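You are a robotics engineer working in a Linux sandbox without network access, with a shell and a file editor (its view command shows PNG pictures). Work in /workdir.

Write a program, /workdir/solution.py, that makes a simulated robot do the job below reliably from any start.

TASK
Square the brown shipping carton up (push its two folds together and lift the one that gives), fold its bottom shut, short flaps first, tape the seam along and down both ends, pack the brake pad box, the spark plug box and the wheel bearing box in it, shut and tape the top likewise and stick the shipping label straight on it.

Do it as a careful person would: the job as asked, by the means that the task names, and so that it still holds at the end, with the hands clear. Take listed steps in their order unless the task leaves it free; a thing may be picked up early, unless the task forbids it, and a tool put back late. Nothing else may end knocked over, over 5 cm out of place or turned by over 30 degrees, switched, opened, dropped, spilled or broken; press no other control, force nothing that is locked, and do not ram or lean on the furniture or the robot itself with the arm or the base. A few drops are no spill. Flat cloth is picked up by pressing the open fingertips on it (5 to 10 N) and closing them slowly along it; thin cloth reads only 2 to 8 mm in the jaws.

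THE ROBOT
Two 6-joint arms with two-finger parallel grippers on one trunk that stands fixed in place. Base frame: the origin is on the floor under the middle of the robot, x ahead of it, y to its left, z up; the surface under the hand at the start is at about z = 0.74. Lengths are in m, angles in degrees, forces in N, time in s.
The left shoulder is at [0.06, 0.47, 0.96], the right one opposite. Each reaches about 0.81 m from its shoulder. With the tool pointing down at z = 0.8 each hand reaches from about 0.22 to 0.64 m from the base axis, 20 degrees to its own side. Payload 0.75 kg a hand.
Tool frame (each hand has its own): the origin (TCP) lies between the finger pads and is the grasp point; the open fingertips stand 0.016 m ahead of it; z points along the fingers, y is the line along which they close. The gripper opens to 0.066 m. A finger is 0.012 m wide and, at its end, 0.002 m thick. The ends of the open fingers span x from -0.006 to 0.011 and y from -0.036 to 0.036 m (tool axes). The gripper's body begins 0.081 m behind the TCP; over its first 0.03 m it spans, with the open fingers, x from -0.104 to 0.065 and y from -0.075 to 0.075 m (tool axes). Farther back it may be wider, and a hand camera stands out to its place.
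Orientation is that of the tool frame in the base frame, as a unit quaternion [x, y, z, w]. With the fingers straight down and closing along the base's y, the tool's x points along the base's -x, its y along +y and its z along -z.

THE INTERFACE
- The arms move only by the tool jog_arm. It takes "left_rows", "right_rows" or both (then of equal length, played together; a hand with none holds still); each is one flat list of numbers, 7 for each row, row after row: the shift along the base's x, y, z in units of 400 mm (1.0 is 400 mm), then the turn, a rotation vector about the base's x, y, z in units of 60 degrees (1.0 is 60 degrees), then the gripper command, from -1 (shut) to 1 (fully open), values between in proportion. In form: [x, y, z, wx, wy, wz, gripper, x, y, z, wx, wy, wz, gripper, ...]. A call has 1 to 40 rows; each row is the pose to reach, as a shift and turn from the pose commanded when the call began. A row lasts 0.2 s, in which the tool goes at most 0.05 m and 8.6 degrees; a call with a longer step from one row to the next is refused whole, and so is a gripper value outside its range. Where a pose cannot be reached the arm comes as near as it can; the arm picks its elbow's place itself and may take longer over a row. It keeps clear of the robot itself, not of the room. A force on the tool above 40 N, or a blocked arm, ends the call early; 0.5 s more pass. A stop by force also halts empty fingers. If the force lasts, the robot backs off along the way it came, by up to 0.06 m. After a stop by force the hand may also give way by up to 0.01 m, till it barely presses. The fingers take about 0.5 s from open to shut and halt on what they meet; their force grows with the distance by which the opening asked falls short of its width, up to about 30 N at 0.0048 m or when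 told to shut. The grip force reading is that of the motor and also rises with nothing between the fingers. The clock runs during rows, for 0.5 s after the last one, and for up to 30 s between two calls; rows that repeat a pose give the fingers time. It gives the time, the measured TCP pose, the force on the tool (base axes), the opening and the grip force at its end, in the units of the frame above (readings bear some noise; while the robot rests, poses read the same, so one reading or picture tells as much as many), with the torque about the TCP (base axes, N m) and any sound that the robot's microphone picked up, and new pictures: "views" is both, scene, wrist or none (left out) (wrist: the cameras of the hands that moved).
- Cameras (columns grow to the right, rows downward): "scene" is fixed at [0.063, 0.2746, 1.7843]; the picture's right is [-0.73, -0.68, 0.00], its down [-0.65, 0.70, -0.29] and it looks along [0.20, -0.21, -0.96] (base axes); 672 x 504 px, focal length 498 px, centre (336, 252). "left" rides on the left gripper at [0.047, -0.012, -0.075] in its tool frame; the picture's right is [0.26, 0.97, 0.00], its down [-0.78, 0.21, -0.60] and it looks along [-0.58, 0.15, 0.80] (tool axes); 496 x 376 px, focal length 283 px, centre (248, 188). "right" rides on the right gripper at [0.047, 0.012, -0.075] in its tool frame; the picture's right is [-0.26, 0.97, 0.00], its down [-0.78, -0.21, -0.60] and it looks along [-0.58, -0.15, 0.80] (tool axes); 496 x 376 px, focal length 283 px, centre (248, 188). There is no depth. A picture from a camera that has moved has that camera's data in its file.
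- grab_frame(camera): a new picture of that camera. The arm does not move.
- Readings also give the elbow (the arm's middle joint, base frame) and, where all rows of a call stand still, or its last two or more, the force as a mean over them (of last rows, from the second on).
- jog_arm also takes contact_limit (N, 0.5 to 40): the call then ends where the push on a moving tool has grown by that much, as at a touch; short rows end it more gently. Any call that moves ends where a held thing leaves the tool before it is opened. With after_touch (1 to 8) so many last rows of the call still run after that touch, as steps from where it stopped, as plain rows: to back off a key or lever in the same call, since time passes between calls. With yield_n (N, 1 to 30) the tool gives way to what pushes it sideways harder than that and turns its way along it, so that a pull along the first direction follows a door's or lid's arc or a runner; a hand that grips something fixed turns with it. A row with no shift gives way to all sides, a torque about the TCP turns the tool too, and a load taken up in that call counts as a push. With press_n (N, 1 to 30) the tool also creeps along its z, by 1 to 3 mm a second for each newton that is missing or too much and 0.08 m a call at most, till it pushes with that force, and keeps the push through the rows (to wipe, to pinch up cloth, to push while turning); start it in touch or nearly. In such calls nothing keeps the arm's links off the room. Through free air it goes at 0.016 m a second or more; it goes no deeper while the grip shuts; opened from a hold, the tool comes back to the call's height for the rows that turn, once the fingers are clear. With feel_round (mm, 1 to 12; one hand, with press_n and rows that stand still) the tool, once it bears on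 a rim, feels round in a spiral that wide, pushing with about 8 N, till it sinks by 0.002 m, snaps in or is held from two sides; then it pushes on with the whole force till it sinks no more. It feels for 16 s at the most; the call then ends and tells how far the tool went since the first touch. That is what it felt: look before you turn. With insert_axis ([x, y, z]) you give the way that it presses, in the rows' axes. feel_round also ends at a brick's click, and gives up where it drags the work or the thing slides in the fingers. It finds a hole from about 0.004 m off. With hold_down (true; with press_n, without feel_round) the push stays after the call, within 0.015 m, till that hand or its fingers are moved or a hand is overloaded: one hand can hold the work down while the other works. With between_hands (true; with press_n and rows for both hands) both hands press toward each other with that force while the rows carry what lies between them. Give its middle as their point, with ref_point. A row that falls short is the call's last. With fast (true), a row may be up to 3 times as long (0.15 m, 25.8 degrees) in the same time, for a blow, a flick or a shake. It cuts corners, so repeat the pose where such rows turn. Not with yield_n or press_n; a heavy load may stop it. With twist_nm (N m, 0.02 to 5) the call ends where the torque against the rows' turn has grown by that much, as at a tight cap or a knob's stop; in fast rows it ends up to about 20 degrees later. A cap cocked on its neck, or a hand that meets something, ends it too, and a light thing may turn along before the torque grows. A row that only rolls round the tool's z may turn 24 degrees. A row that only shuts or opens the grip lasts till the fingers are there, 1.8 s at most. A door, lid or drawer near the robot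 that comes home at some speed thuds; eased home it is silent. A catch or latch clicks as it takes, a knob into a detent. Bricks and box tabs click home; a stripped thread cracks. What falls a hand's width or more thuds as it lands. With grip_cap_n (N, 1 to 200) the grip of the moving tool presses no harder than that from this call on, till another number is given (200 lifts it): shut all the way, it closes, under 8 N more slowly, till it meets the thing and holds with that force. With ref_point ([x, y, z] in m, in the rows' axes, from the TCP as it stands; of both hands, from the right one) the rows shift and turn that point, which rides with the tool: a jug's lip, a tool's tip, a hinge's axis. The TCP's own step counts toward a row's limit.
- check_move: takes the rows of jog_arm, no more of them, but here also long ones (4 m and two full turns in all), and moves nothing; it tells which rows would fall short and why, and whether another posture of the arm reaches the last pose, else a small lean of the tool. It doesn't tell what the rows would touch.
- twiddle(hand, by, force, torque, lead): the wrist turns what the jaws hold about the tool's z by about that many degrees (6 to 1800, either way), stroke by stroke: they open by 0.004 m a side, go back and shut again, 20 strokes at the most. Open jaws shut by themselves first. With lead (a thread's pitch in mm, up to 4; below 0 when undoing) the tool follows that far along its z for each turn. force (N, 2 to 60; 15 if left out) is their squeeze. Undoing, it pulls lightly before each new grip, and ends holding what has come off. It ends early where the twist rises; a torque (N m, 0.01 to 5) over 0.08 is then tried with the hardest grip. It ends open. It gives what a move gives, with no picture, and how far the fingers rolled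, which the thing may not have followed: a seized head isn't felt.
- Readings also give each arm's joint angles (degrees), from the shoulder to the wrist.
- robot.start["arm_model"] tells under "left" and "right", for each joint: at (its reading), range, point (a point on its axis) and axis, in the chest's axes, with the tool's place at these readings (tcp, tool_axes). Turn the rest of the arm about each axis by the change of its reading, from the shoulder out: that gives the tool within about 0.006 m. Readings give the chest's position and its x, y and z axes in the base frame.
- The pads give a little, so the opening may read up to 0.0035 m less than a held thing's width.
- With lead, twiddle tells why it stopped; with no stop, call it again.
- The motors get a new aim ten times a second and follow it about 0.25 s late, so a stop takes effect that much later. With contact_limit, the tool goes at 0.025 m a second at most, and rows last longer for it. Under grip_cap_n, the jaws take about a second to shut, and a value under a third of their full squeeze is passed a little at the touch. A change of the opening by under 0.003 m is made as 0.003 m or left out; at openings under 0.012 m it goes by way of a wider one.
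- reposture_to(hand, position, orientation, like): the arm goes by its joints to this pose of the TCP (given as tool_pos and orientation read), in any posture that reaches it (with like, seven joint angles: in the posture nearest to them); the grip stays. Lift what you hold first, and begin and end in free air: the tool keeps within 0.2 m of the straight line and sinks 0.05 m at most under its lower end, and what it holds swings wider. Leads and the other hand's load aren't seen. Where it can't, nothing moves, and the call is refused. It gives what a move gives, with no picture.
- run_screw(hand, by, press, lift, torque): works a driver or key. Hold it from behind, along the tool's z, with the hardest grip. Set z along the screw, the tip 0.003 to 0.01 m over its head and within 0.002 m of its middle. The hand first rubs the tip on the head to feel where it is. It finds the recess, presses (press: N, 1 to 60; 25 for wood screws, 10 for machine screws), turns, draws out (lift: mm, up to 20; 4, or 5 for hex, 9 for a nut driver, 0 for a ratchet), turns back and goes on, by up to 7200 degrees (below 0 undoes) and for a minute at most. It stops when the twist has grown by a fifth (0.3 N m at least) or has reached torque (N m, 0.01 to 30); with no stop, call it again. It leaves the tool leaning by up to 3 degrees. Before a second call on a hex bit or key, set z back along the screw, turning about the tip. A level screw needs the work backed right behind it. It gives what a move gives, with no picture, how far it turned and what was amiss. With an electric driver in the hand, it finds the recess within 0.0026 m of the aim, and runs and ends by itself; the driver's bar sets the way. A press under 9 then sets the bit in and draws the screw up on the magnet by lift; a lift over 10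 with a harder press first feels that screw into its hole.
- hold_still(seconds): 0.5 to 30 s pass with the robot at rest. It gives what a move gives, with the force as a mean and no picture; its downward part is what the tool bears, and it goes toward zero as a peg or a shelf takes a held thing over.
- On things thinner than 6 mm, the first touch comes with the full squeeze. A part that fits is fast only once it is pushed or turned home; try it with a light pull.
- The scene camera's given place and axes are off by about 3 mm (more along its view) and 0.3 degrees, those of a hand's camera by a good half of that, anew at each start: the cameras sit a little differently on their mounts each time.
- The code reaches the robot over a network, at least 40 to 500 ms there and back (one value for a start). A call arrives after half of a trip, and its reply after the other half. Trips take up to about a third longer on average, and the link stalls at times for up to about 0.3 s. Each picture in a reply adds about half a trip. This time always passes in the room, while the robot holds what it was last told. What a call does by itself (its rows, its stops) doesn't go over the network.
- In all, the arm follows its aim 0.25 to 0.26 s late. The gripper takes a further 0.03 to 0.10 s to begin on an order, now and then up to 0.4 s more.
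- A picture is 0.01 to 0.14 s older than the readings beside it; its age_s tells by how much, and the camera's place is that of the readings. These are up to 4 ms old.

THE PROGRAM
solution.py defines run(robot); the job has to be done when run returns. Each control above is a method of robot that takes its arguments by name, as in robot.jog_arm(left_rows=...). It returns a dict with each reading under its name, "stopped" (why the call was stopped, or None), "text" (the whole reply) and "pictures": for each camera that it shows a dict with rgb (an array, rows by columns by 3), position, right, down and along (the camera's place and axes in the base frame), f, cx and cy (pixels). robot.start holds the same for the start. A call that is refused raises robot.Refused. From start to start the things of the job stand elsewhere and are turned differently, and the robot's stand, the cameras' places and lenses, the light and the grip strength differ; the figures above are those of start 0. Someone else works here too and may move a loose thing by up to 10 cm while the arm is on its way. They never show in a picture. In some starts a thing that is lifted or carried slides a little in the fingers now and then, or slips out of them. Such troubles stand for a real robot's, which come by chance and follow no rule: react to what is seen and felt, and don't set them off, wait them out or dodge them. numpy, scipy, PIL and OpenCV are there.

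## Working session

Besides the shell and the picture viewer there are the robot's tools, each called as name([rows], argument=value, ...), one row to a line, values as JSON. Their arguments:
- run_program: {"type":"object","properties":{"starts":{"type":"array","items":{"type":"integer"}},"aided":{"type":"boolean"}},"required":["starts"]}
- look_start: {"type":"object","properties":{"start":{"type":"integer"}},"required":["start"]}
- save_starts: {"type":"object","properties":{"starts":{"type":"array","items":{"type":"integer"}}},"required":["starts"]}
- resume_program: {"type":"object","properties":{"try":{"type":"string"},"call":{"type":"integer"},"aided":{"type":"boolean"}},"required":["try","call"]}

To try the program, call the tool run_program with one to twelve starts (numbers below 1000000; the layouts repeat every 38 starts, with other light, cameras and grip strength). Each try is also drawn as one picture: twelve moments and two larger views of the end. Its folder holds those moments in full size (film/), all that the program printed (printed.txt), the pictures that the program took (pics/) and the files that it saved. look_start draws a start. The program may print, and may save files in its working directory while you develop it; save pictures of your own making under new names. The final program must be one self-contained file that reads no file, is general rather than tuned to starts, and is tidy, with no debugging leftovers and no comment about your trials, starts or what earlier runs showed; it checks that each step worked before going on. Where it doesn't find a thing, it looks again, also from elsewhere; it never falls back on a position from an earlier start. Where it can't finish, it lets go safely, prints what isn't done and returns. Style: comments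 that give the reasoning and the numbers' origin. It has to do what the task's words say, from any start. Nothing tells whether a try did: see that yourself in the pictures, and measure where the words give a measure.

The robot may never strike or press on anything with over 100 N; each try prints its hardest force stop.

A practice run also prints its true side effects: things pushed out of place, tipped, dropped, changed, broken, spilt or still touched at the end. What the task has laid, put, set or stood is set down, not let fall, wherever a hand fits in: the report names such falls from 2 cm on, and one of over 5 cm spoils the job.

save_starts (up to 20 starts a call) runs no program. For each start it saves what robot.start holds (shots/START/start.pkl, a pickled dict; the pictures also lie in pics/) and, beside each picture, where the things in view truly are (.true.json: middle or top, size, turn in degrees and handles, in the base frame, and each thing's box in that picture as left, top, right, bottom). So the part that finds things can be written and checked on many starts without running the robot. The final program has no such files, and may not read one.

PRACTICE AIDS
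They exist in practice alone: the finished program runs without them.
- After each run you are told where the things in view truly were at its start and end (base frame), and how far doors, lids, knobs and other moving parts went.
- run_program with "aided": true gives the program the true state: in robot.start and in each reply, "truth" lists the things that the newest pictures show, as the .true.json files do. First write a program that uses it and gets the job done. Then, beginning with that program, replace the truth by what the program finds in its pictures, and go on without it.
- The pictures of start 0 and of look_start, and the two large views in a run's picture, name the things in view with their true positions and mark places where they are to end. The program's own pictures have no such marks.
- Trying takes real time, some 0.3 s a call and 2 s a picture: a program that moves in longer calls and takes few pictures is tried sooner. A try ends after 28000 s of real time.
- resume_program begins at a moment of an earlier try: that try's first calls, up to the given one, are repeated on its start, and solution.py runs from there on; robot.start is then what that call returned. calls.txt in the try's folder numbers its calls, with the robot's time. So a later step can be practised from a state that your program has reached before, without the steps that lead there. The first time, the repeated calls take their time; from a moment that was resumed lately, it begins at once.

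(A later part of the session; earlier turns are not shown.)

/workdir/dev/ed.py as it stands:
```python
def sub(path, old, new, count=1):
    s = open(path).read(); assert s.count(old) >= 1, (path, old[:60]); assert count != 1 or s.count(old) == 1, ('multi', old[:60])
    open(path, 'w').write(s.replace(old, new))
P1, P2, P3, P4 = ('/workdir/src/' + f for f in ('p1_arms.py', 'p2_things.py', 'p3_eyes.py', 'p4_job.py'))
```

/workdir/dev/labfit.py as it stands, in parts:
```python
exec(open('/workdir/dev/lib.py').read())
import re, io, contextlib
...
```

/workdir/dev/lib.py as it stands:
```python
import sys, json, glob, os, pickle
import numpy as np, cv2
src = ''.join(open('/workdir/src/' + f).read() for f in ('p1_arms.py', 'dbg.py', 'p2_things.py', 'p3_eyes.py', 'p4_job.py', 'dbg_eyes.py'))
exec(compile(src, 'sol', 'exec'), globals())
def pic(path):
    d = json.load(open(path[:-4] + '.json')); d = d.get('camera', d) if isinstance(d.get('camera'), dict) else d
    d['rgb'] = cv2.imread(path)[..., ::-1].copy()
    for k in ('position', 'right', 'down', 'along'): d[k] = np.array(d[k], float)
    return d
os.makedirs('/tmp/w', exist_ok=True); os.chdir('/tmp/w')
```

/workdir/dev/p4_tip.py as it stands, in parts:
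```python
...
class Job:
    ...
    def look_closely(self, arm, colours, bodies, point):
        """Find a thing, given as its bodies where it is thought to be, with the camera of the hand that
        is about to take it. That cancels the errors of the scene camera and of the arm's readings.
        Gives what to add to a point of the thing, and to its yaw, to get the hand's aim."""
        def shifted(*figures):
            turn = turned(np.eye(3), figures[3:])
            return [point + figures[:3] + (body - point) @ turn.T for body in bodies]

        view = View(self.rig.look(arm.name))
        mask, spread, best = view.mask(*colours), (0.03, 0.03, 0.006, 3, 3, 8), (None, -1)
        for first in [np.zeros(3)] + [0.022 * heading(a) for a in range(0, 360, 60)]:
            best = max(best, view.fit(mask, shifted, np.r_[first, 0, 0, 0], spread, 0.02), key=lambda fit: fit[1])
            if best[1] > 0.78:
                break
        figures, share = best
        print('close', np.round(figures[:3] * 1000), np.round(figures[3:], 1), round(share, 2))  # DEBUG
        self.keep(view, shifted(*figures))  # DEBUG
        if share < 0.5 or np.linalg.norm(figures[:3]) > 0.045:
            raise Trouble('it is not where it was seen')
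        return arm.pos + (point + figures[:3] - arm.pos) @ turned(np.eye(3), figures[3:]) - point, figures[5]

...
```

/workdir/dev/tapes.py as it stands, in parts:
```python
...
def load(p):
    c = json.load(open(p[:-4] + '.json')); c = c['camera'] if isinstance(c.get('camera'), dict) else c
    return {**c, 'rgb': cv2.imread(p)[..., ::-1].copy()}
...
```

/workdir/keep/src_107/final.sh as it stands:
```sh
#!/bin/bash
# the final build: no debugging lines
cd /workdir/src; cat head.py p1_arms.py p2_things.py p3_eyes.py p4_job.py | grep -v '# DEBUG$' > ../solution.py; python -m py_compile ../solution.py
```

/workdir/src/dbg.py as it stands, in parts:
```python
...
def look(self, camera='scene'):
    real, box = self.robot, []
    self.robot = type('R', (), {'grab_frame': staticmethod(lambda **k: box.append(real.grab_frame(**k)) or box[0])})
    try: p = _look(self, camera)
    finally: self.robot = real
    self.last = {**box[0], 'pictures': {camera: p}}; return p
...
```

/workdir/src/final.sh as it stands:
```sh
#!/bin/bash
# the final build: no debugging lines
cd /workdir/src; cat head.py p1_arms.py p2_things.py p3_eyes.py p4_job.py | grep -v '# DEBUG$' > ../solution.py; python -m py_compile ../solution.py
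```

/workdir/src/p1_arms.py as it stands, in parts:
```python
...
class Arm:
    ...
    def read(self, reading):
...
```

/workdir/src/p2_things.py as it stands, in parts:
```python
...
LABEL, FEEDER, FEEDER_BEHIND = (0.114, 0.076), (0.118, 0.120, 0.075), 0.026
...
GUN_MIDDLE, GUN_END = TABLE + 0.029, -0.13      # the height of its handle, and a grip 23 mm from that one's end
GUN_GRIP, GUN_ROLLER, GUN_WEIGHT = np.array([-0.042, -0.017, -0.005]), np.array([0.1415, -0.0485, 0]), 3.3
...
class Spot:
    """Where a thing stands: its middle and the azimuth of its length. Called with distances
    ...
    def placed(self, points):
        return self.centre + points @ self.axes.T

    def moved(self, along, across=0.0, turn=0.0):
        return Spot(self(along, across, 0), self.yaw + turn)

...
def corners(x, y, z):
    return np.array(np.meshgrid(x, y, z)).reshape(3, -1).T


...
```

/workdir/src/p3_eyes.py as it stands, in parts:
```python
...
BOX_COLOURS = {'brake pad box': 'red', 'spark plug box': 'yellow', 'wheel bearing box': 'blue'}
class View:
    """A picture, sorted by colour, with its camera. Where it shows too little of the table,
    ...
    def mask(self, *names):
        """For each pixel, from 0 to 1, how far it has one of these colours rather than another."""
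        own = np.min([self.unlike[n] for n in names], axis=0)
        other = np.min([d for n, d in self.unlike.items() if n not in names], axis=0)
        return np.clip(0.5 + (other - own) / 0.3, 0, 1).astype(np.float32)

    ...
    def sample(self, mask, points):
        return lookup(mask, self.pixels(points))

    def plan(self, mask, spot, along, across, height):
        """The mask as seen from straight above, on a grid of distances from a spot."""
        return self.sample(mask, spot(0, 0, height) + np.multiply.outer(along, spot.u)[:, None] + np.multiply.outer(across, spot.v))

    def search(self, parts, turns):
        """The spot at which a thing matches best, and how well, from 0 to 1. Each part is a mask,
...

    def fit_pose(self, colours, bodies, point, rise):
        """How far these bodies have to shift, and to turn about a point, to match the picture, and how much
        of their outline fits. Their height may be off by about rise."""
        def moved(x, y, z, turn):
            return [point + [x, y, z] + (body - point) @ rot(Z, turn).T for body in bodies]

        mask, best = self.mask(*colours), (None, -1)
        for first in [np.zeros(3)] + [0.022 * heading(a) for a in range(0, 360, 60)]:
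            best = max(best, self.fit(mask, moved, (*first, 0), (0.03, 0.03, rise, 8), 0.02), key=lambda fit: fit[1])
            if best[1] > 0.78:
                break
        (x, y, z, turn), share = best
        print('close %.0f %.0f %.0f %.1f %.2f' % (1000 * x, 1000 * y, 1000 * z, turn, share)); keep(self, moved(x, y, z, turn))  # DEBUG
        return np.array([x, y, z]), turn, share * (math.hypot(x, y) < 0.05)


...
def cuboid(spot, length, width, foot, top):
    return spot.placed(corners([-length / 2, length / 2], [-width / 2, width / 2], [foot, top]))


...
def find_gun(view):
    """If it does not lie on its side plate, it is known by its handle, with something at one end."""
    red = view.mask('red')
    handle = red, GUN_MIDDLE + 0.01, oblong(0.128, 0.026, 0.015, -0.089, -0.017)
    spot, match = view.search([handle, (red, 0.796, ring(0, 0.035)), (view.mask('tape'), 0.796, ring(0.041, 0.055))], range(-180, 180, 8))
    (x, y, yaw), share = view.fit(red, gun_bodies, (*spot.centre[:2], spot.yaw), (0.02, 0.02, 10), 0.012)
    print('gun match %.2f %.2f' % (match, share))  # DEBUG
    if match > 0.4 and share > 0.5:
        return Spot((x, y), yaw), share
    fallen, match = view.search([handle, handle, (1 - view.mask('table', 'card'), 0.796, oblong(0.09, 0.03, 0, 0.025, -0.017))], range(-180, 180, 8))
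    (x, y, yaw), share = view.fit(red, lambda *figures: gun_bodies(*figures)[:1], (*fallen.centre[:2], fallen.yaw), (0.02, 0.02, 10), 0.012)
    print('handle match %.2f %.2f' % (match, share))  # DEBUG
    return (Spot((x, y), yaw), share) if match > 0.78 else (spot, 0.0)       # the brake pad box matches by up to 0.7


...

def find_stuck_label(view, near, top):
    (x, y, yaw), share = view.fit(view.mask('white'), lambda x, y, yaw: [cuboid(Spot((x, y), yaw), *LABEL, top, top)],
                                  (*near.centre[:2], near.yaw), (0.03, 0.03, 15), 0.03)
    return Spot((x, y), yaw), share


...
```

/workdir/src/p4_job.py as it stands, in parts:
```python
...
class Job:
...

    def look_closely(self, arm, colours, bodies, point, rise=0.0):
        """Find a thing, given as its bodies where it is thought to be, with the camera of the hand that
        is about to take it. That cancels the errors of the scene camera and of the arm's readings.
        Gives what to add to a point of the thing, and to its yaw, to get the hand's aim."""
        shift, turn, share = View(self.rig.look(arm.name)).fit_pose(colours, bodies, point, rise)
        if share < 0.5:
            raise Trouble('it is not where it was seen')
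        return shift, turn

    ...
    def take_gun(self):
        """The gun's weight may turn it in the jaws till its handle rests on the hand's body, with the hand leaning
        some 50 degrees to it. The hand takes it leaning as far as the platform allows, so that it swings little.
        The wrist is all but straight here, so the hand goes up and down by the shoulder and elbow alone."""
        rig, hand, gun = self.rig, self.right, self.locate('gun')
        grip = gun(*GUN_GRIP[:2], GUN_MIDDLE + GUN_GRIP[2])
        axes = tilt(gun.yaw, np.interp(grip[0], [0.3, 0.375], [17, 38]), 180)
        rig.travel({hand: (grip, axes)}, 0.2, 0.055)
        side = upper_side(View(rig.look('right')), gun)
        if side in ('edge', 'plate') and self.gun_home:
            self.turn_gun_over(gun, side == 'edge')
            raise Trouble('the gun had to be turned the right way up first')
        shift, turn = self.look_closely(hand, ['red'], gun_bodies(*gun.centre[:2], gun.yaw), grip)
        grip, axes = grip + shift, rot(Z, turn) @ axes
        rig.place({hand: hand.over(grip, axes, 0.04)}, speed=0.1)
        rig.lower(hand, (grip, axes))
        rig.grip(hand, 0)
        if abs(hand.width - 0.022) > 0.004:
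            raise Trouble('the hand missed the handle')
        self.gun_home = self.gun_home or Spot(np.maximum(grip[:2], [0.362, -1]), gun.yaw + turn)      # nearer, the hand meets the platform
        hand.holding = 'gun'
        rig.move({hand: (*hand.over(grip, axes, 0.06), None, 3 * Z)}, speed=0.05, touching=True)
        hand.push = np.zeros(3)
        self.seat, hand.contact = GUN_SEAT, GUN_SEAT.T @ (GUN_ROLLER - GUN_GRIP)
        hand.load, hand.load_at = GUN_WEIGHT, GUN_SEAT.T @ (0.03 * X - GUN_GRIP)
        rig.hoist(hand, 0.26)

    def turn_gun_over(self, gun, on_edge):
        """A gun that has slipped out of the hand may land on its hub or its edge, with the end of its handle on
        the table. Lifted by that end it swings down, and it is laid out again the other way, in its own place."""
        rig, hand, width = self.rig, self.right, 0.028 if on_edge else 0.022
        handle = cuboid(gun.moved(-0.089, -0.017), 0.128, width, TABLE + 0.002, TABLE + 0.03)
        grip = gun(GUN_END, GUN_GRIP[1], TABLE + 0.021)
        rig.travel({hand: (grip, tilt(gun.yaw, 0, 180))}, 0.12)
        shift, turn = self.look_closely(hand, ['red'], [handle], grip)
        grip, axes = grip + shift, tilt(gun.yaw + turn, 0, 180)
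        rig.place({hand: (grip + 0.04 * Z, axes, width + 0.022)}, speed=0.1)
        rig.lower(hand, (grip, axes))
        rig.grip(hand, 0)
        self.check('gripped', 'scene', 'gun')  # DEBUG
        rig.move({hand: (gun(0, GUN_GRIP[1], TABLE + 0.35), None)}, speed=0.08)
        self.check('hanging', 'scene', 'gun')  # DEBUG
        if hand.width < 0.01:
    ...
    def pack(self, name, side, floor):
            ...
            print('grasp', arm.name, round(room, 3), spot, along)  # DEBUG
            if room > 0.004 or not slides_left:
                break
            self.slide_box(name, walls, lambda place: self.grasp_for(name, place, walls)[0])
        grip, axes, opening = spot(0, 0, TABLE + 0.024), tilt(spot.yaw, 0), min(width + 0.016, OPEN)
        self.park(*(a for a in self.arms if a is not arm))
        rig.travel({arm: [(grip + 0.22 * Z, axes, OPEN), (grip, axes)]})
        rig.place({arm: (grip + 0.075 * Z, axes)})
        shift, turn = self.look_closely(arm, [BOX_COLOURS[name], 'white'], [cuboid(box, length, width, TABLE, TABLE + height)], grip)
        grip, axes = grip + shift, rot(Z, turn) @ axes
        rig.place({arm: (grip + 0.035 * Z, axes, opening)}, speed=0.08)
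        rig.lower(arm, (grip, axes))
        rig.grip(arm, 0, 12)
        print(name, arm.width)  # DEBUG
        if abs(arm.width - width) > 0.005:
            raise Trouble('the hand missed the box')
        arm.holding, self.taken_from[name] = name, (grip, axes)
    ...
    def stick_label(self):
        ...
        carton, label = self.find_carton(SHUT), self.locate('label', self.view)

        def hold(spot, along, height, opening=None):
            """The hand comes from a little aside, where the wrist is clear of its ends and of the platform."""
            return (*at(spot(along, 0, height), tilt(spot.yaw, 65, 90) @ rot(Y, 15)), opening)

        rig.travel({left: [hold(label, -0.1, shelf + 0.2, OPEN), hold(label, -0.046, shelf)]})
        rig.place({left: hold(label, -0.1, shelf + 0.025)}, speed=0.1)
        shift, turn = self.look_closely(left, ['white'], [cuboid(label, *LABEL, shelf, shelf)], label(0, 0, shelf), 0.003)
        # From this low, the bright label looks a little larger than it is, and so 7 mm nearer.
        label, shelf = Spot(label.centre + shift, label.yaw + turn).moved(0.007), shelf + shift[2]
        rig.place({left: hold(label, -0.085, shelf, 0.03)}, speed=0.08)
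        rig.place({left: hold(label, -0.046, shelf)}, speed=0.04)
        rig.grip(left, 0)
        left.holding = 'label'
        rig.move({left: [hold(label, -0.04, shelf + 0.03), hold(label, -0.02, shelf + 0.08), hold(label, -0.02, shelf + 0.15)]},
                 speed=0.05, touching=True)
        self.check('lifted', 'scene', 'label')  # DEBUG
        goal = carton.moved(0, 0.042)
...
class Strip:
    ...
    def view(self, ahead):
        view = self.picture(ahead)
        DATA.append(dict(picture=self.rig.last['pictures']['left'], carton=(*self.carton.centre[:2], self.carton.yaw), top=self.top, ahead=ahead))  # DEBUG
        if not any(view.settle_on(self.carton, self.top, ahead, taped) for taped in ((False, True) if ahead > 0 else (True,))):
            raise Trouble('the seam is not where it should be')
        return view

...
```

```bash
cd /workdir && sed -n 55,109p src/p3_eyes.py && grep -n "^def find_gun" -A42 src/p3_eyes.py; grep -h -A3 "^gun match" runs/{105,106,108,115}_start*/printed.txt | grep -E '^gun match|^SEE gun|^close' | tr '\n' ' ' | sed 's/gun match/\n/g' | sed -E 's/SEE gun//' | sort -n | awk 'NR<=16' | cut -c1-110; echo; grep -h -A1 "^top {" runs/{109,110,111,112,113,114,115}_start*/printed.txt | grep ^close | awk '{print $6}' | sort -n | tr '\n' ' '
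```

```text
    def search(self, parts, turns):
        """The spot at which a thing matches best, and how well, from 0 to 1. Each part is a mask,
        the height at which it lies, and a function that tells whether a place is on it or in the
        margin round it (1 and -1)."""
        step, origin = 0.005, Spot((0, 0), 0)
        xs, ys = np.arange(0.1, 0.85, step), np.arange(-0.7, 0.7, step)
        plans = [self.plan(mask, origin, xs, ys, height) for mask, height, _ in parts]
        x, y = np.mgrid[-56:57, -56:57] * step
        best = -np.inf, None
        for yaw in turns:
            score = 0
            for plan, (_, _, shape) in zip(plans, parts):
                kernel = shape(x * cos(yaw) + y * sin(yaw), y * cos(yaw) - x * sin(yaw))
                kernel = (kernel > 0) / np.sum(kernel > 0) - (kernel < 0) / max(np.sum(kernel < 0), 1)
                score = score + cv2.filter2D(plan, -1, kernel, borderType=cv2.BORDER_CONSTANT) / len(parts)
            i, j = np.unravel_index(score.argmax(), score.shape)
            best = max(best, (score[i, j], Spot((xs[i], ys[j]), yaw)), key=lambda b: b[0])
        return best[::-1]

    def cover(self, bodies):
        """The pixels that convex bodies cover. Each body is given by its corners."""
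        cover = np.zeros(self.tone.shape[:2], np.float32)
        for body in bodies:
            cv2.fillConvexPoly(cover, cv2.convexHull(np.int32(np.clip(self.pixels(body), -2000, 2000) * 16)), 1, shift=4)
        return cover

    def overlay(self, mask, bodies, guess, spread):
        """Shift the figures of bodies(*figures) till these cover as much of the mask, and as little
        else, as they can. This finds a large thing from far off. Gives the figures and their merit."""
        gain, count = mask - 0.5, len(guess)
        found = optimize.minimize(lambda change: -np.vdot(self.cover(bodies(*(guess + change * spread))), gain), np.zeros(count),
                                  method='Nelder-Mead', options={'initial_simplex': np.eye(count + 1, count, -1), 'xatol': 0.05, 'fatol': 20})
        return guess + found.x * spread, -found.fun

    def outline(self, bodies):
        """Points on the outer outline of convex bodies: the two corners that a point lies between,
        how far along, and the outward normal in the picture."""
        rows, first = [], 0
        for body in bodies:
            seen = self.pixels(body)
            hull = cv2.convexHull(seen.astype(np.float32), returnPoints=False)[:, 0]
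            for a, b in zip(hull, np.roll(hull, 1)):
                run = seen[b] - seen[a]
                count = min(int(np.linalg.norm(run) / 2.5), 40)
                for share in (np.arange(count) + 0.5) / max(count, 1):
                    normal = unit([run[1], -run[0]])
                    normal *= np.sign(normal @ (seen[a] - seen.mean(axis=0)))
                    rows.append((first + a, first + b, share, *normal, *(seen[a] + share * run + 2 * normal)))
            first += len(body)
        rows = np.array(rows).reshape(-1, 7)
        cover = np.uint8(self.cover(bodies))
        cv2.drawContours(cover, cv2.findContours(cover, cv2.RETR_EXTERNAL, cv2.CHAIN_APPROX_SIMPLE)[0], -1, 1, cv2.FILLED)
        rows = rows[lookup(1.0 - cover, rows[:, 5:]) > 0.5]
        return rows[:, 0].astype(int), rows[:, 1].astype(int), rows[:, 2:3], rows[:, 3:5]

393:def find_gun(view):
394-    """If it does not lie on its side plate, it is known by its handle, with something at one end."""
395-    red = view.mask('red')
396-    handle = red, GUN_MIDDLE + 0.01, oblong(0.128, 0.026, 0.015, -0.089, -0.017)
397-    spot, match = view.search([handle, (red, 0.796, ring(0, 0.035)), (view.mask('tape'), 0.796, ring(0.041, 0.055))], range(-180, 180, 8))
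398-    (x, y, yaw), share = view.fit(red, gun_bodies, (*spot.centre[:2], spot.yaw), (0.02, 0.02, 10), 0.012)
399-    print('gun match %.2f %.2f' % (match, share))  # DEBUG
400-    if match > 0.4 and share > 0.5:
401-        return Spot((x, y), yaw), share
402-    fallen, match = view.search([handle, handle, (1 - view.mask('table', 'card'), 0.796, oblong(0.09, 0.03, 0, 0.025, -0.017))], range(-180, 180, 8))
403-    (x, y, yaw), share = view.fit(red, lambda *figures: gun_bodies(*figures)[:1], (*fallen.centre[:2], fallen.yaw), (0.02, 0.02, 10), 0.012)
404-    print('handle match %.2f %.2f' % (match, share))  # DEBUG
405-    return (Spot((x, y), yaw), share) if match > 0.78 else (spot, 0.0)       # the brake pad box matches by up to 0.7
406-
407-
408-def upper_side(view, gun):
409-    """Which side of the gun is up: its red hub, as it should be, the edge of its roll, or its grey side plate."""
410-    head = gun.placed(corners(np.linspace(0.015, 0.055, 9), np.linspace(-0.02, 0.02, 9), [0.796]))
411-    print('top', {name: round(float(view.sample(view.mask(name), head).mean()), 2) for name in TONES})  # DEBUG
412-    sides = {'hub': ['red'], 'edge': ['tape', 'yellow'], 'plate': ['white', 'dark']}
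413-    return next((side for side, colours in sides.items() if view.sample(view.mask(*colours), head).mean() > 0.25), None)
414-
415-
416-def find_box(view, name):
417-    length, width, height = BOXES[name]
418-    own, printed = view.mask(BOX_COLOURS[name]), view.mask(BOX_COLOURS[name], 'white')
419-    spot, match = view.search([(own, TABLE + height, oblong(length, width, 0)), (printed, TABLE + height, oblong(length, width, 0.015)),
420-                               (view.mask('table'), TABLE + height, lambda x, y: 1 * (oblong(length, width, 0.02)(x, y) < 0))],
421-                              range(-90, 90, 10))
422-    (x, y, yaw), share = view.fit(printed, lambda x, y, yaw: [cuboid(Spot((x, y), yaw), length, width, TABLE, TABLE + height)],
423-                                  (*spot.centre[:2], spot.yaw), (0.02, 0.02, 15), 0.012)
424-    return Spot((x, y), yaw), share * (match > 0.4)
425-
426-
427-def find_label(view):
428-    """Its yaw points from the end that stands out over the feeder to the other."""
429-    top, white = TABLE + FEEDER[2], view.mask('white')
430-    spot, match = view.search([(white, top, oblong(*LABEL, 0.02)), (view.mask('dark', 'white'), top, oblong(*FEEDER[:2], 0.03, FEEDER_BEHIND))],
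431-                              range(-180, 180, 8))
432-    (x, y, yaw), share = view.fit(white, lambda x, y, yaw: [cuboid(Spot((x, y), yaw), *LABEL, top, top)],
433-                                  (*spot.centre[:2], spot.yaw), (0.02, 0.02, 10), 0.012)
434-    return Spot((x, y), yaw), share * (match > 0.4)
435-

 0.47 0.34  (0.4950,-0.4050,-140.0) 0.00 err 61 44 27  
 0.48 0.33  (0.4900,-0.3950,-140.0) 0.00 err 56 54 27  
 0.48 0.34  (0.4900,-0.3950,-140.0) 0.00 err 56 54 27  
 0.50 0.35  (0.5000,-0.3950,-140.0) 0.00 err 54 52 27  
 0.51 0.36  (0.5000,-0.3900,-140.0) 0.00 err 59 54 27  
 0.51 1.00  (0.4893,-0.4566,99.2) 1.00 err 48 -13 -4  close -1 -5 0 -4.9 0.52 
 0.51 1.00  (0.4895,-0.4565,99.4) 1.00 err 48 -13 -4  close -10 -8 0 -11.4 0.51 
 0.75 0.96  (0.4171,-0.4331,16.9) 0.96 err -17 16 4  
 0.78 0.95  (0.4412,-0.4446,15.9) 0.95 err 7 4 3  
 0.78 0.96  (0.4412,-0.4444,15.9) 0.96 err 7 5 3  close -4 1 0 -0.7 0.75 
 0.79 0.96  (0.4478,-0.4398,16.2) 0.96 err 7 4 3  close 0 4 0 -0.0 0.89 
 0.81 0.96  (0.4527,-0.4428,15.6) 0.96 err 7 4 3  close 0 4 0 0.1 0.89 
 0.81 1.00  (0.4137,-0.3849,8.9) 1.00 err -1 -1 1  close -3 -1 0 -0.1 0.89 
 0.82 0.98  (0.3903,-0.2414,24.9) 0.98   close 6 4 0 0.7 0.78 
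 0.83 0.99  (0.3879,-0.2487,23.9) 0.99   

0.49 0.50 0.51 0.51 0.51 0.51 0.52 0.52 0.54 0.57 0.62 0.62 0.62 0.62 0.62 0.63 0.64 0.65 0.67 0.69 0.75 0.75 0.76 0.78 0.78 0.78 0.78 0.79 0.80 0.84 0.85 0.86 0.86 0.87 0.87 0.87 0.87 0.88 0.88 0.88 0.88 0.88 0.89 0.89 0.89 0.89 0.89 0.89 0.89 0.89 0.89 0.89 0.90 0.92 
```

```bash
cd /workdir && grep -h -A2 "^gun match" runs/{109,110,111,112,113,114}_start*/printed.txt | grep -E '^gun match|^handle match|^SEE gun' | tr '\n' ' ' | sed 's/gun match/\n/g' | sed -E 's/SEE gun \([^)]*\)//' | sort -n | awk '$1<0.75' | cut -c1-70 | uniq | head -30; grep -n "GUN_GRIP\|GUN_END" src/p2_things.py | head -3
```

```text
 0.05 0.00 handle match 0.33 0.00  0.00   
 0.07 0.00 handle match 0.33 0.00  0.00   
 0.07 0.10 handle match 0.46 0.20  0.00   
 0.07 0.12 handle match 0.46 0.19  0.00   
 0.07 0.12 handle match 0.47 0.20  0.00   
 0.07 0.12 handle match 0.47 0.22  0.00 err 321 924 -2  
 0.08 0.00 handle match 0.33 0.00  0.00   
 0.08 0.12 handle match 0.47 0.21  0.00   
 0.08 0.13 handle match 0.47 0.22  0.00 err 316 924 -3  
 0.08 0.14 handle match 0.48 0.22  0.00 err 326 919 -3  
 0.09 0.08 handle match 0.39 0.00  0.00   
 0.09 0.09 handle match 0.39 0.00  0.00   
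 0.09 0.09 handle match 0.40 0.00  0.00   
 0.09 0.13 handle match 0.48 0.22  0.00 err 311 924 -2  
 0.10 0.00 handle match 0.33 0.00  0.00 err 131 -81 -36  
 0.10 0.00 handle match 0.33 0.00  0.00 err 146 -31 39  
 0.10 0.00 handle match 0.33 0.00  0.00 err 166 -16 -9  
 0.10 0.04 handle match 0.40 0.25  0.00   
 0.10 0.05 handle match 0.36 0.22  0.00   
 0.10 0.05 handle match 0.37 0.09  0.00   
 0.10 0.05 handle match 0.37 0.10  0.00   
 0.10 0.05 handle match 0.40 0.25  0.00   
 0.11 0.00 handle match 0.33 0.01  0.00 err 145 -32 38  
 0.11 0.04 handle match 0.40 0.23  0.00   
 0.11 0.05 handle match 0.40 0.06  0.00   
 0.11 0.15 handle match 0.51 0.41  0.00 err 45 1096 24  
 0.11 0.22 handle match 0.51 0.47  0.00 err -15 1041 32  
 0.11 0.23 handle match 0.51 0.49  0.00 err -10 1041 32  
 0.11 0.32 handle match 0.52 0.49  0.00 err 120 1176 36  
16:GUN_MIDDLE, GUN_END = TABLE + 0.029, -0.13      # the height of its handle, and a grip 23 mm from that one's end
17:GUN_GRIP, GUN_ROLLER, GUN_WEIGHT = np.array([-0.042, -0.017, -0.005]), np.array([0.1415, -0.0485, 0]), 3.3
```

```bash
cd /workdir && python - <<'E'
exec(open('/workdir/dev/ed.py').read())
sub(P3, """    if match > 0.4 and share > 0.5:
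        return Spot((x, y), yaw), share
""", """    grip = Spot((x, y), yaw).placed(corners(np.linspace(-0.075, -0.045, 7), GUN_GRIP[1:2], [GUN_MIDDLE + 0.01]))
    print('grip red %.2f' % view.sample(red, grip).mean())  # DEBUG
    if match > 0.4 and share > 0.5 and view.sample(red, grip).mean() > 0.7:     # the hub alone, at the picture's rim, fits any way round
        return Spot((x, y), yaw), share
""")
sub(P3, """    def fit_pose(self, colours, bodies, point, rise):
        \"\"\"How far these bodies have to shift, and to turn about a point, to match the picture, and how much""",
 """    def fit_pose(self, mask, bodies, point, rise):
        \"\"\"How far these bodies have to shift, and to turn about a point, to match a mask, and how much""")
sub(P3, "        mask, best = self.mask(*colours), (None, -1)\n", "        best = None, -1\n")
sub(P3, """def find_stuck_label(""", """def label_mask(view, label, top):
    \"\"\"The feeder's bar and the floor are nearly white too, but from near by they are dimmer than the paper.\"\"\"
    light = np.exp(view.tone[..., 2])
    paper = np.percentile(view.plan(light, label, np.arange(-0.06, 0.06, 0.003), np.arange(-0.04, 0.04, 0.003), top), 90)
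    return view.mask('white') * np.interp(light, [0.5 * paper, 0.9 * paper], [0, 1])


def find_stuck_label(""")
sub(P4, """    def look_closely(self, arm, colours, bodies, point, rise=0.0):
        \"\"\"Find a thing, given as its bodies where it is thought to be, with the camera of the hand that
        is about to take it. That cancels""", """    def look_closely(self, arm, mask, bodies, point, rise=0.0):
        \"\"\"Find a thing, given as its mask(view) and its bodies where it is thought to be, with the camera of the hand
        that is about to take it. That cancels""")
sub(P4, """        shift, turn, share = View(self.rig.look(arm.name)).fit_pose(colours, bodies, point, rise)
""", """        view = View(self.rig.look(arm.name))
        shift, turn, share = view.fit_pose(mask(view), bodies, point, rise)
""")
sub(P4, "self.look_closely(hand, ['red'], gun_bodies", "self.look_closely(hand, lambda view: view.mask('red'), gun_bodies")
sub(P4, "self.look_closely(hand, ['red'], [handle]", "self.look_closely(hand, lambda view: view.mask('red'), [handle]")
sub(P4, "self.look_closely(arm, [BOX_COLOURS[name], 'white'], [cuboid(", "self.look_closely(arm, lambda view: view.mask(BOX_COLOURS[name], 'white'),\n                                        [cuboid(")
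sub(P4, """self.look_closely(left, ['white'], [cuboid(label, *LABEL, shelf, shelf)], label(0, 0, shelf), 0.003)
        # From this low, the bright label looks a little larger than it is, and so 7 mm nearer.
        label, shelf = Spot(label.centre + shift, label.yaw + turn).moved(0.007), shelf + shift[2]""",
"""self.look_closely(left, lambda view: label_mask(view, label, shelf), [cuboid(label, *LABEL, shelf, shelf)],
                                        label(0, 0, shelf), 0.003)
        # From this low, the bright label looks a little larger than it is, and so 3 mm nearer.
        label, shelf = Spot(label.centre + shift, label.yaw + turn).moved(0.003), shelf + shift[2]""")
E
cat > /tmp/g1.py <<'E'
exec(open('/workdir/dev/lib.py').read())
import io, contextlib, re
out = []
for d in sorted(glob.glob('/workdir/shots/*/start.pkl')):
    S = pickle.load(open(d, 'rb')); b = io.StringIO()
    with contextlib.redirect_stdout(b): spot, share = find_gun(View(S['pictures']['scene']))
    r = float(re.search(r'grip red (\S+)', b.getvalue()).group(1))
    if r < 0.99 or share < 0.8: print(d.split('/')[-2], b.getvalue().replace('\n', ' '), spot, round(share, 2))
for p in sorted(glob.glob('/workdir/runs/115_start20/pics/*_scene.png')):
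    if 530 < int(os.path.basename(p)[:3]) < 600:
        b = io.StringIO()
        with contextlib.redirect_stdout(b): spot, share = find_gun(View(pic(p)))
        print(p[-13:], b.getvalue().replace('\n', ' '), spot, round(share, 2))
E
ls shots | wc -l; python /tmp/g1.py
```

```text
38
0 gun match 0.22 0.18 grip red 0.00 handle match 0.66 0.57  (0.3000,0.3950,-52.0) 0.0
1 gun match 0.37 0.44 grip red 0.00 handle match 0.63 0.39  (0.3850,-0.3700,12.0) 0.0
10 gun match 0.42 0.35 grip red 0.00 handle match 0.56 0.31  (0.3800,-0.3800,12.0) 0.0
13 gun match 0.41 0.45 grip red 0.00 handle match 0.57 0.38  (0.4750,-0.3200,-4.0) 0.0
14 gun match 0.23 0.18 grip red 0.00 handle match 0.68 0.62  (0.2700,0.3050,-36.0) 0.0
15 gun match 0.68 0.56 grip red 0.45 handle match 0.60 0.35  (0.3900,-0.3250,12.0) 0.0
17 gun match 0.54 0.44 grip red 0.00 handle match 0.57 0.43  (0.4650,-0.2900,4.0) 0.0
18 gun match 0.37 0.61 grip red 0.56 handle match 0.76 0.71  (0.3800,-0.3300,12.0) 0.0
20 gun match 0.47 0.33 grip red 0.00 handle match 0.55 0.22  (0.4950,-0.4050,-140.0) 0.0
21 gun match 0.73 0.64 grip red 0.72  (0.3779,-0.3303,11.7) 0.64
24 gun match 0.28 0.47 grip red 0.98 handle match 0.83 0.81  (0.4000,-0.4451,16.8) 0.81
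27 gun match 0.42 0.53 grip red 0.00 handle match 0.63 0.41  (0.4300,-0.3750,12.0) 0.0
29 gun match 0.76 0.71 grip red 1.00  (0.5147,-0.3146,9.8) 0.71
30 gun match 0.45 0.25 grip red 0.00 handle match 0.59 0.38  (0.4900,-0.3550,36.0) 0.0
32 gun match 0.27 0.47 grip red 0.05 handle match 0.65 0.55  (0.4000,-0.3600,-4.0) 0.0
35 gun match 0.79 0.75 grip red 1.00  (0.4829,-0.3804,21.9) 0.75
36 gun match 0.69 0.59 grip red 0.80  (0.4592,-0.2745,13.5) 0.59
4 gun match 0.20 0.15 grip red 0.00 handle match 0.59 0.46  (0.2800,-0.4400,-36.0) 0.0
5 gun match 0.31 0.46 grip red 0.64 handle match 0.80 0.75  (0.4120,-0.4367,19.0) 0.75
7 gun match 0.36 0.42 grip red 0.00 handle match 0.60 0.43  (0.4750,-0.3750,12.0) 0.0
8 gun match 0.74 0.68 grip red 1.00  (0.4740,-0.3339,11.1) 0.68
9 gun match 0.67 0.68 grip red 1.00  (0.5030,-0.2568,6.8) 0.68
539_scene.png gun match 0.52 0.35 grip red 0.00 handle match 0.39 0.12  (0.5000,-0.4000,-140.0) 0.0
543_scene.png gun match 0.52 0.36 grip red 0.00 handle match 0.39 0.10  (0.5000,-0.4000,-140.0) 0.0
547_scene.png gun match 0.52 0.35 grip red 0.00 handle match 0.39 0.12  (0.5000,-0.4000,-140.0) 0.0
549_scene.png gun match 0.52 0.36 grip red 0.00 handle match 0.39 0.12  (0.5000,-0.4000,-140.0) 0.0
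550_scene.png gun match 0.52 0.36 grip red 0.00 handle match 0.39 0.10  (0.5000,-0.4000,-140.0) 0.0
562_scene.png gun match 0.52 0.36 grip red 0.00 handle match 0.40 0.10  (0.5000,-0.4000,-140.0) 0.0
567_scene.png gun match 0.52 0.36 grip red 0.00 handle match 0.39 0.10  (0.5000,-0.4000,-140.0) 0.0
568_scene.png gun match 0.52 0.36 grip red 0.00 handle match 0.39 0.10  (0.5000,-0.4000,-140.0) 0.0
580_scene.png gun match 0.52 0.36 grip red 0.00 handle match 0.40 0.10  (0.5000,-0.4000,-140.0) 0.0
585_scene.png gun match 0.52 0.36 grip red 0.00 handle match 0.39 0.10  (0.5000,-0.4000,-140.0) 0.0
586_scene.png gun match 0.52 0.36 grip red 0.00 handle match 0.39 0.10  (0.5000,-0.4000,-140.0) 0.0
```

```bash
cd /workdir && cat > /tmp/g1.py <<'E'
exec(open('/workdir/dev/lib.py').read())
import io, contextlib, re
def t(p, always=False):
    b = io.StringIO()
    with contextlib.redirect_stdout(b): spot, share = find_gun(View(pic(p)))
    r = float(re.search(r'grip red (\S+)', b.getvalue()).group(1))
    if r < 0.99 or share < 0.8 or always: print(p[14:], b.getvalue().replace('\n', ' '), spot, round(share, 2))
for d in sorted(glob.glob('/workdir/runs/10[3567]_start*')):
    ps = sorted(glob.glob(d + '/pics/*_scene.png'))
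    if len(ps) > 1: t(ps[1])
ps = sorted(glob.glob('/workdir/runs/115_start20/pics/*_right.png'))
t(ps[1], True); t([p for p in ps if int(os.path.basename(p)[:3]) > 580][0], True)
E
python /tmp/g1.py; ls runs/115_start20/pics | grep -E 'right.png' | tr '\n' ' '
```

```text
103_start20/pics/003_scene.png gun match 0.47 0.34 grip red 0.00 handle match 0.51 0.28  (0.4950,-0.4050,-140.0) 0.0
106_start20/pics/003_scene.png gun match 0.47 0.34 grip red 0.00 handle match 0.51 0.28  (0.4950,-0.4050,-140.0) 0.0
115_start20/pics/005_right.png gun match 0.75 0.96 grip red 1.00  (0.4171,-0.4331,16.9) 0.96
115_start20/pics/588_right.png gun match 0.83 0.97 grip red 1.00  (0.4254,-0.4257,17.1) 0.97
000_right.png 005_right.png 033_right.png 038_right.png 043_right.png 048_right.png 055_right.png 208_right.png 211_right.png 212_right.png 478_right.png 502_right.png 505_right.png 553_right.png 554_right.png 571_right.png 572_right.png 588_right.png 592_right.png 593_right.png 657_right.png 661_right.png 662_right.png 
```

```bash
cd /workdir; for f in runs/{108,115}_start*/printed.txt; do grep -B1 -E '^-- 131 30 3' $f | grep -v '^--$' | sed -E 's/\| rol [^|]*\| F [^|]*\| TRUE//; s/ o .*//; s/hv -?[0-9]+ //' | paste - - | sed "s|^|$(echo $f | cut -d/ -f2 | sed s/_start/:/) |; s/-- //g; s/131 30 3/ =>/; s/  */ /g"; done | sort -k8,8n | cut -c1-110
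```

```text
115:1 136 -45 0 -5 137 2 -57 psi 5 t89 w22.9 r	 => 122 -3 20 psi 2 t89 w21.8 srr
115:20 136 -47 0 -3 138 -2 -56 psi 3 t91 w21.8 r	 => 119 -1 19 psi 2 t90 w21.8 srr
108:29 136 -45 0 -5 138 -4 -54 psi 3 t88 w22.3 r	 => 126 -1 26 psi 3 t91 w21.8 rr
115:29 136 -43 0 -6 139 3 -54 psi 5 t89 w23.0 r	 => 124 0 22 psi 2 t90 w22.0 rr
115:1036 136 -43 0 -6 139 1 -53 psi 5 t89 w23.0 r	 => 128 1 33 psi 3 t91 w22.0 rr
115:20 136 -45 0 -5 138 -4 -52 psi 5 t90 w22.6 r	 => 119 -1 24 psi 2 t90 w21.8 rr
108:1039 136 -45 0 -5 138 -1 -51 psi 3 t90 w22.2 r	 => 122 0 26 psi 3 t91 w21.8 rr
108:1041 136 -45 0 -5 138 2 -51 psi 1 t91 w22.0 r	 => 127 4 21 psi 3 t92 w21.8 rr
108:1038 136 -45 0 -5 138 4 -50 psi 4 t89 w22.6 r	 => 130 -2 26 psi 3 t89 w21.8 r
108:29 136 -45 0 -5 137 -5 -50 psi 3 t88 w22.3 r	 => 123 -3 24 psi 3 t91 w21.8 r
108:1026 136 -45 0 -5 139 0 -49 psi 5 t88 w22.6 r	 => 128 -3 26 psi 3 t88 w21.7 r
108:1040 136 -45 0 -5 138 3 -49 psi 2 t90 w22.0 r	 => 134 2 29 psi 4 t91 w21.7 rr
115:1 136 -40 0 -8 139 5 -49 psi 5 t89 w23.3 r	 => 129 -1 21 psi 4 t91 w21.8 r
115:14 136 -45 0 -5 137 0 -49 psi 1 t90 w22.0 r	 => 128 1 30 psi 3 t91 w21.8 rr
115:29 136 -45 0 -5 139 3 -49 psi 4 t91 w22.3 r	 => 121 -1 25 psi 1 t91 w22.0 r
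108:1032 136 -45 0 -5 139 0 -48 psi 3 t90 w22.0 r	 => 130 3 29 psi 5 t92 w21.7 rr
115:1026 136 -43 0 -6 137 2 -48 psi 5 t90 w23.2 r	 => 124 -2 25 psi 2 t92 w21.9 rr
108:1 136 -43 0 -6 137 4 -47 psi 5 t90 w23.3 r	 => 125 1 23 psi 3 t90 w21.8 rr
108:26 136 -45 0 -5 138 0 -47 psi 3 t91 w22.3 r	 => 127 -2 28 psi 3 t91 w21.8 rr
108:26 136 -47 0 -3 139 -3 -47 psi 2 t91 w21.8 r	 => 122 -4 28 psi 3 t91 w21.8 rr
108:29 136 -45 0 -5 139 3 -47 psi 3 t89 w22.1 r	 => 125 -2 27 psi 2 t89 w21.8 rr
115:1 136 -45 0 -5 140 4 -47 psi 5 t90 w22.6 r	 => 123 -1 31 psi 2 t90 w21.8 r
115:1032 136 -45 0 -5 137 1 -47 psi 2 t90 w22.0 r	 => 129 -2 30 psi 5 t91 w21.7 rr
115:1036 136 -47 0 -3 138 -5 -47 psi 1 t91 w21.8 r	 => 129 -3 30 psi 2 t91 w21.8 r
115:14 136 -45 0 -5 139 2 -47 psi 3 t90 w22.0 r	 => 129 1 28 psi 3 t90 w21.8 rr
108:1026 136 -47 0 -3 138 2 -46 psi 1 t89 w22.1 r	 => 126 2 27 psi 3 t91 w21.9 r
115:1026 136 -45 0 -5 138 -1 -46 psi 5 t89 w22.8 r	 => 128 -2 30 psi 3 t89 w21.9 r
115:1032 136 -45 0 -5 138 0 -46 psi 3 t89 w22.0 r	 => 133 3 30 psi 5 t90 w22.0 rr
115:1035 136 -47 0 -3 140 0 -46 psi 3 t90 w22.1 r	 => 125 15 27 psi 3 t96 w21.8 r
108:1036 136 -45 0 -5 138 2 -45 psi 3 t91 w22.7 r	 => 127 -3 30 psi 1 t91 w22.0 r
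108:1039 136 -47 0 -3 139 0 -45 psi 2 t91 w21.8 r	 => 124 -2 31 psi 3 t91 w21.8 rr
108:1040 136 -45 0 -5 138 1 -45 psi 2 t90 w22.0 r	 => 132 -3 27 psi 4 t90 w21.7 rr
108:1041 136 -45 0 -5 138 2 -45 psi 1 t91 w22.0 r	 => 133 0 32 psi 3 t91 w21.8 rr
115:20 136 -47 0 -3 138 -1 -45 psi 2 t91 w22.2 r	 => 120 -2 29 psi 3 t90 w21.8 r
108:1026 136 -45 0 -5 137 0 -44 psi 3 t88 w22.3 r	 => 130 -1 32 psi 4 t91 w21.7 r
115:1035 136 -45 0 -5 136 -1 -44 psi 3 t91 w22.1 r	 => 128 -2 32 psi 4 t92 w21.8 rr
108:1032 136 -45 0 -5 139 1 -43 psi 3 t89 w21.7 r	 => 133 -3 29 psi 4 t89 w21.7 rr
108:1036 136 -43 0 -6 139 -1 -43 psi 4 t90 w22.9 r	 => 130 -2 24 psi 3 t94 w22.0 rr
108:1038 136 -43 0 -6 140 4 -43 psi 5 t89 w22.6 r	 => 133 3 35 psi 4 t92 w21.8 r
```

```bash
cd /workdir && src/final.sh && python - <<'E'
import ast, re, collections
s = open('/workdir/solution.py').read(); t = ast.parse(s)
words = collections.Counter(re.findall(r'[A-Za-z_]\w*', s))
names = set()
for n in ast.walk(t):
    if isinstance(n, (ast.FunctionDef, ast.ClassDef)): names.add(n.name)
    if isinstance(n, ast.Name) and isinstance(n.ctx, ast.Store): names.add(n.id)
    if isinstance(n, ast.Attribute) and isinstance(n.ctx, ast.Store): names.add(n.attr)
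print('once:', [n for n in names if words[n] == 1])
loaded = {n.attr for n in ast.walk(t) if isinstance(n, ast.Attribute) and isinstance(n.ctx, ast.Load)}
print('attr never read:', {n.attr for n in ast.walk(t) if isinstance(n, ast.Attribute) and isinstance(n.ctx, ast.Store)} - loaded)
for f in ast.walk(t):
    if isinstance(f, ast.FunctionDef):
        st = {n.id for n in ast.walk(f) if isinstance(n, ast.Name) and isinstance(n.ctx, ast.Store)} | {a.arg for a in f.args.args}
        ld = {n.id for n in ast.walk(f) if isinstance(n, ast.Name) and isinstance(n.ctx, ast.Load)}
        if st - ld - {'_', 'self'}: print(f.name, st - ld - {'_', 'self'})
import builtins
defined = names | set(dir(builtins)) | {a.arg for n in ast.walk(t) if isinstance(n, ast.arguments) for a in n.args + n.kwonlyargs + [x for x in (n.vararg, n.kwarg) if x]} | {(a.asname or a.name) for n in ast.walk(t) if isinstance(n, (ast.Import, ast.ImportFrom)) for a in n.names}
print('undefined', {n.id for n in ast.walk(t) if isinstance(n, ast.Name)} - defined)
print(max(map(len, s.splitlines())), len(s.splitlines()))
E
grep -n "print(" solution.py; sed -n '/^# -* the things/,/^# -* seeing/p' solution.py | head -120
```

```text
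once: ['__call__']
attr never read: {'force'}
find_carton {'corner'}
undefined {'trouble'}
163 1967
1046:                print(f'Trying to let go: {trouble}.')
1705:            print(f'The label is {abs(stuck.yaw - carton.yaw):.0f} degrees askew.')
1962:                print(f'Trying to {what}: {trouble}.')
1965:            print('Not done: ' + '; '.join(what for what, _ in steps[done:]) + '.')
1967:    print('All done.')
# ------------------------------------------------------------------ the things

# The carton, measured in pictures: half the distances between its hinges, the height of its
# walls, the depth of its flaps and the thickness of its board.
HALF_LONG, HALF_WIDE, WALL, FLAP, BOARD = 0.120, 0.085, 0.101, 0.086, 0.004
# Heights of the long flaps' hinges while it stands on its open top flaps, and on its shut bottom.
BOTTOM_UP, UPRIGHT = TABLE + FLAP + WALL + 0.0005, TABLE + WALL + 0.002
FLOOR = TABLE + 2 * BOARD
BOXES = {'brake pad box': (0.082, 0.052, 0.030), 'spark plug box': (0.088, 0.044, 0.024),
         'wheel bearing box': (0.054, 0.054, 0.024)}
FLAT_SPAN, FLAT_DEPTH = HALF_LONG + HALF_WIDE, WALL / 2 + FLAP     # half its size while it lies flat
LABEL, FEEDER, FEEDER_BEHIND = (0.114, 0.076), (0.118, 0.120, 0.075), 0.026
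# The tape gun lies on its side plate. Its frame: x from the handle to the head, z up.
GUN_MIDDLE, GUN_END = TABLE + 0.029, -0.13      # the height of its handle, and a grip 23 mm from that one's end
GUN_GRIP, GUN_ROLLER, GUN_WEIGHT = np.array([-0.042, -0.017, -0.005]), np.array([0.1415, -0.0485, 0]), 3.3
GUN_HUB, HUB_RADIUS, ROLL_RADIUS, ROLLER_RADIUS, TAPE_WIDTH = np.array([0.037, 0.008]), 0.037, 0.055, 0.012, 0.048


class Spot:
    """Where a thing stands: its middle and the azimuth of its length. Called with distances
    along it and across it and a height, it gives that point."""

    def __init__(self, centre, yaw):
        self.centre, self.yaw = np.array([centre[0], centre[1], 0.0]), yaw
        self.u, self.v, self.axes = heading(yaw), heading(yaw + 90), rot(Z, yaw)

    def __call__(self, along, across, height):
        return self.centre + along * self.u + across * self.v + height * Z


    def placed(self, points):
        return self.centre + points @ self.axes.T

    def moved(self, along, across=0.0, turn=0.0):
        return Spot(self(along, across, 0), self.yaw + turn)

    def toward(self, other, share):
        return Spot(self.centre + share * (other.centre - self.centre), self.yaw + share * (other.yaw - self.yaw))

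    def facing(self, yaw, period=180):
        """The same place, named by that one of its equal turns which is nearest to yaw."""
        return Spot(self.centre, yaw + wrap(self.yaw - yaw, period))


def on_flap(carton, out, hinge, angle, radius, gap=BOARD):
    """A point just outside the flap on the side toward out, and the flap's normal there.
    The angle counts inward from upright. The short flaps hinge one board lower."""
    short = abs(out @ carton.u) > 0.5
    normal = sin(angle) * Z + cos(angle) * out
    point = carton(0, 0, hinge - BOARD * short) + (HALF_LONG if short else HALF_WIDE) * out
    return point + radius * (cos(angle) * Z - sin(angle) * out) + gap * normal, normal


def corners(x, y, z):
    return np.array(np.meshgrid(x, y, z)).reshape(3, -1).T


# Points round the flat carton, from the middle of the long wall that lies on the table.
FLAT_RIM = np.vstack([corners(np.linspace(-1, 1, 21), [-1, 1], [0]), corners([-1, 1], np.linspace(-1, 1, 15), [0])]
                     ) * [FLAT_SPAN, FLAT_DEPTH, 0] + [HALF_WIDE, 0, TABLE + 0.005]


def hand_shape(opening):
    """Points on the hand, in the tool frame: the tapering fingers, their rail, the motor and
    the two lumps beside it."""
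    fingers = [corners([-0.006 - 0.25 * b, 0.002, 0.009 + 0.25 * b], np.outer([-1, 1], [opening / 2, opening / 2 + 0.003 + 0.42 * b]),
                       [TIP[2] - b]) for b in np.linspace(0, 0.07, 6)]
    return np.vstack(fingers + [corners([-0.025, 0, 0.025], np.linspace(-0.075, 0.075, 7), [-0.081, -0.106]),
                                corners([-0.104, -0.082, -0.06], [-0.021, 0.021], [-0.105, -0.135]),
                                corners([0.037, 0.062], [-0.025, 0, 0.025], [-0.065, -0.088]),
                                corners([-0.032, 0.032], [-0.032, 0.032], [-0.14, -0.18, -0.225])])


class Block:
    """A box-shaped obstacle that reaches down to the floor."""

    def __init__(self, spot, length, width, top):
        self.middle, self.axes, self.half = spot(0, 0, top / 2), spot.axes, np.array([length, width, top]) / 2

    def distance(self, points):
        """From the nearest of these points; below zero inside."""
        beyond = np.abs((points - self.middle) @ self.axes) - self.half
        return (np.linalg.norm(np.maximum(beyond, 0), axis=-1) + np.minimum(beyond.max(axis=-1), 0)).min()


# The robot's own platform ends at x = 0.16 and z = 0.83, and the arms' feet stand on it.
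# The robot keeps its hands 21 mm off these.
PLATFORM = [Block(Spot((-0.119, 0), 0), 0.6, 1.6, 0.845)] + [Block(Spot((0.06, y), 0), 0.23, 0.17, 0.93) for y in (-0.47, 0.47)]


def blocks(name, spot):
    """The room that a thing takes up."""
    if name in BOXES:
        return [Block(spot, *BOXES[name][:2], TABLE + BOXES[name][2])]
    if name == 'label':
        return [Block(spot, *LABEL, TABLE + FEEDER[2]), Block(spot.moved(FEEDER_BEHIND), *FEEDER[:2], TABLE + FEEDER[2])]
    top = 2 * GUN_MIDDLE - TABLE
    return [Block(spot.moved(-0.089, -0.017), 0.128, 0.024, GUN_MIDDLE + 0.013), Block(spot.moved(0.12, -0.03), 0.07, 0.066, top)] + [
        Block(spot.moved(*GUN_HUB, turn), 0.104, 0.058, top) for turn in (0, 60, 120)]


def clearance(points, obstacles):
    return min(block.distance(points) for block in obstacles)


def hand_points(pos, axes, opening=OPEN, *_):
    return pos + hand_shape(opening) @ axes.T


# ------------------------------------------------------------------ seeing
```

```bash
cd /workdir && grep -n -B3 -A3 "def __repr__" src/p2_things.py; awk 'length > 146 {print FILENAME": "FNR": "$0}' src/p[1-4]_*.py | grep -v 'DEBUG$'
```

```text
29-    def __call__(self, along, across, height):
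30-        return self.centre + along * self.u + across * self.v + height * Z
31-
32:    def __repr__(self):  # DEBUG
33-        return f'({self.centre[0]:.4f},{self.centre[1]:.4f},{self.yaw:.1f})'  # DEBUG
34-
35-    def placed(self, points):
src/p3_eyes.py: 308:         return np.hstack([((view.pixels(spot.placed(points)) - edges) * normals).sum(axis=1) for view, points, edges, normals in seen] + [4 * change])
src/p3_eyes.py: 331:     for along, across, turn in [(0, 0, 0), (0, 0, -20), (0, 0, 20), (0.05, 0, 0), (-0.05, 0, 0), (0, 0.05, 0), (0, -0.05, 0), (0, 0, -45), (0, 0, 45), (0, 0, 90)]:
src/p3_eyes.py: 404:     fallen, match = view.search([handle, handle, (1 - view.mask('table', 'card'), 0.796, oblong(0.09, 0.03, 0, 0.025, -0.017))], range(-180, 180, 8))
src/p4_job.py: 672:             plan = view.plan(view.mask(BOX_COLOURS[name]), self.carton, np.arange(-0.1, 0.1, 0.002), np.arange(-0.075, 0.075, 0.002), FLOOR + 0.03)
src/p4_job.py: 903:         rig.move({right: [(right.pos, None, None, np.zeros(3)), (right.pos + back, None), (right.pos + back + lift, None)]}, speed=0.05, touching=True)
```

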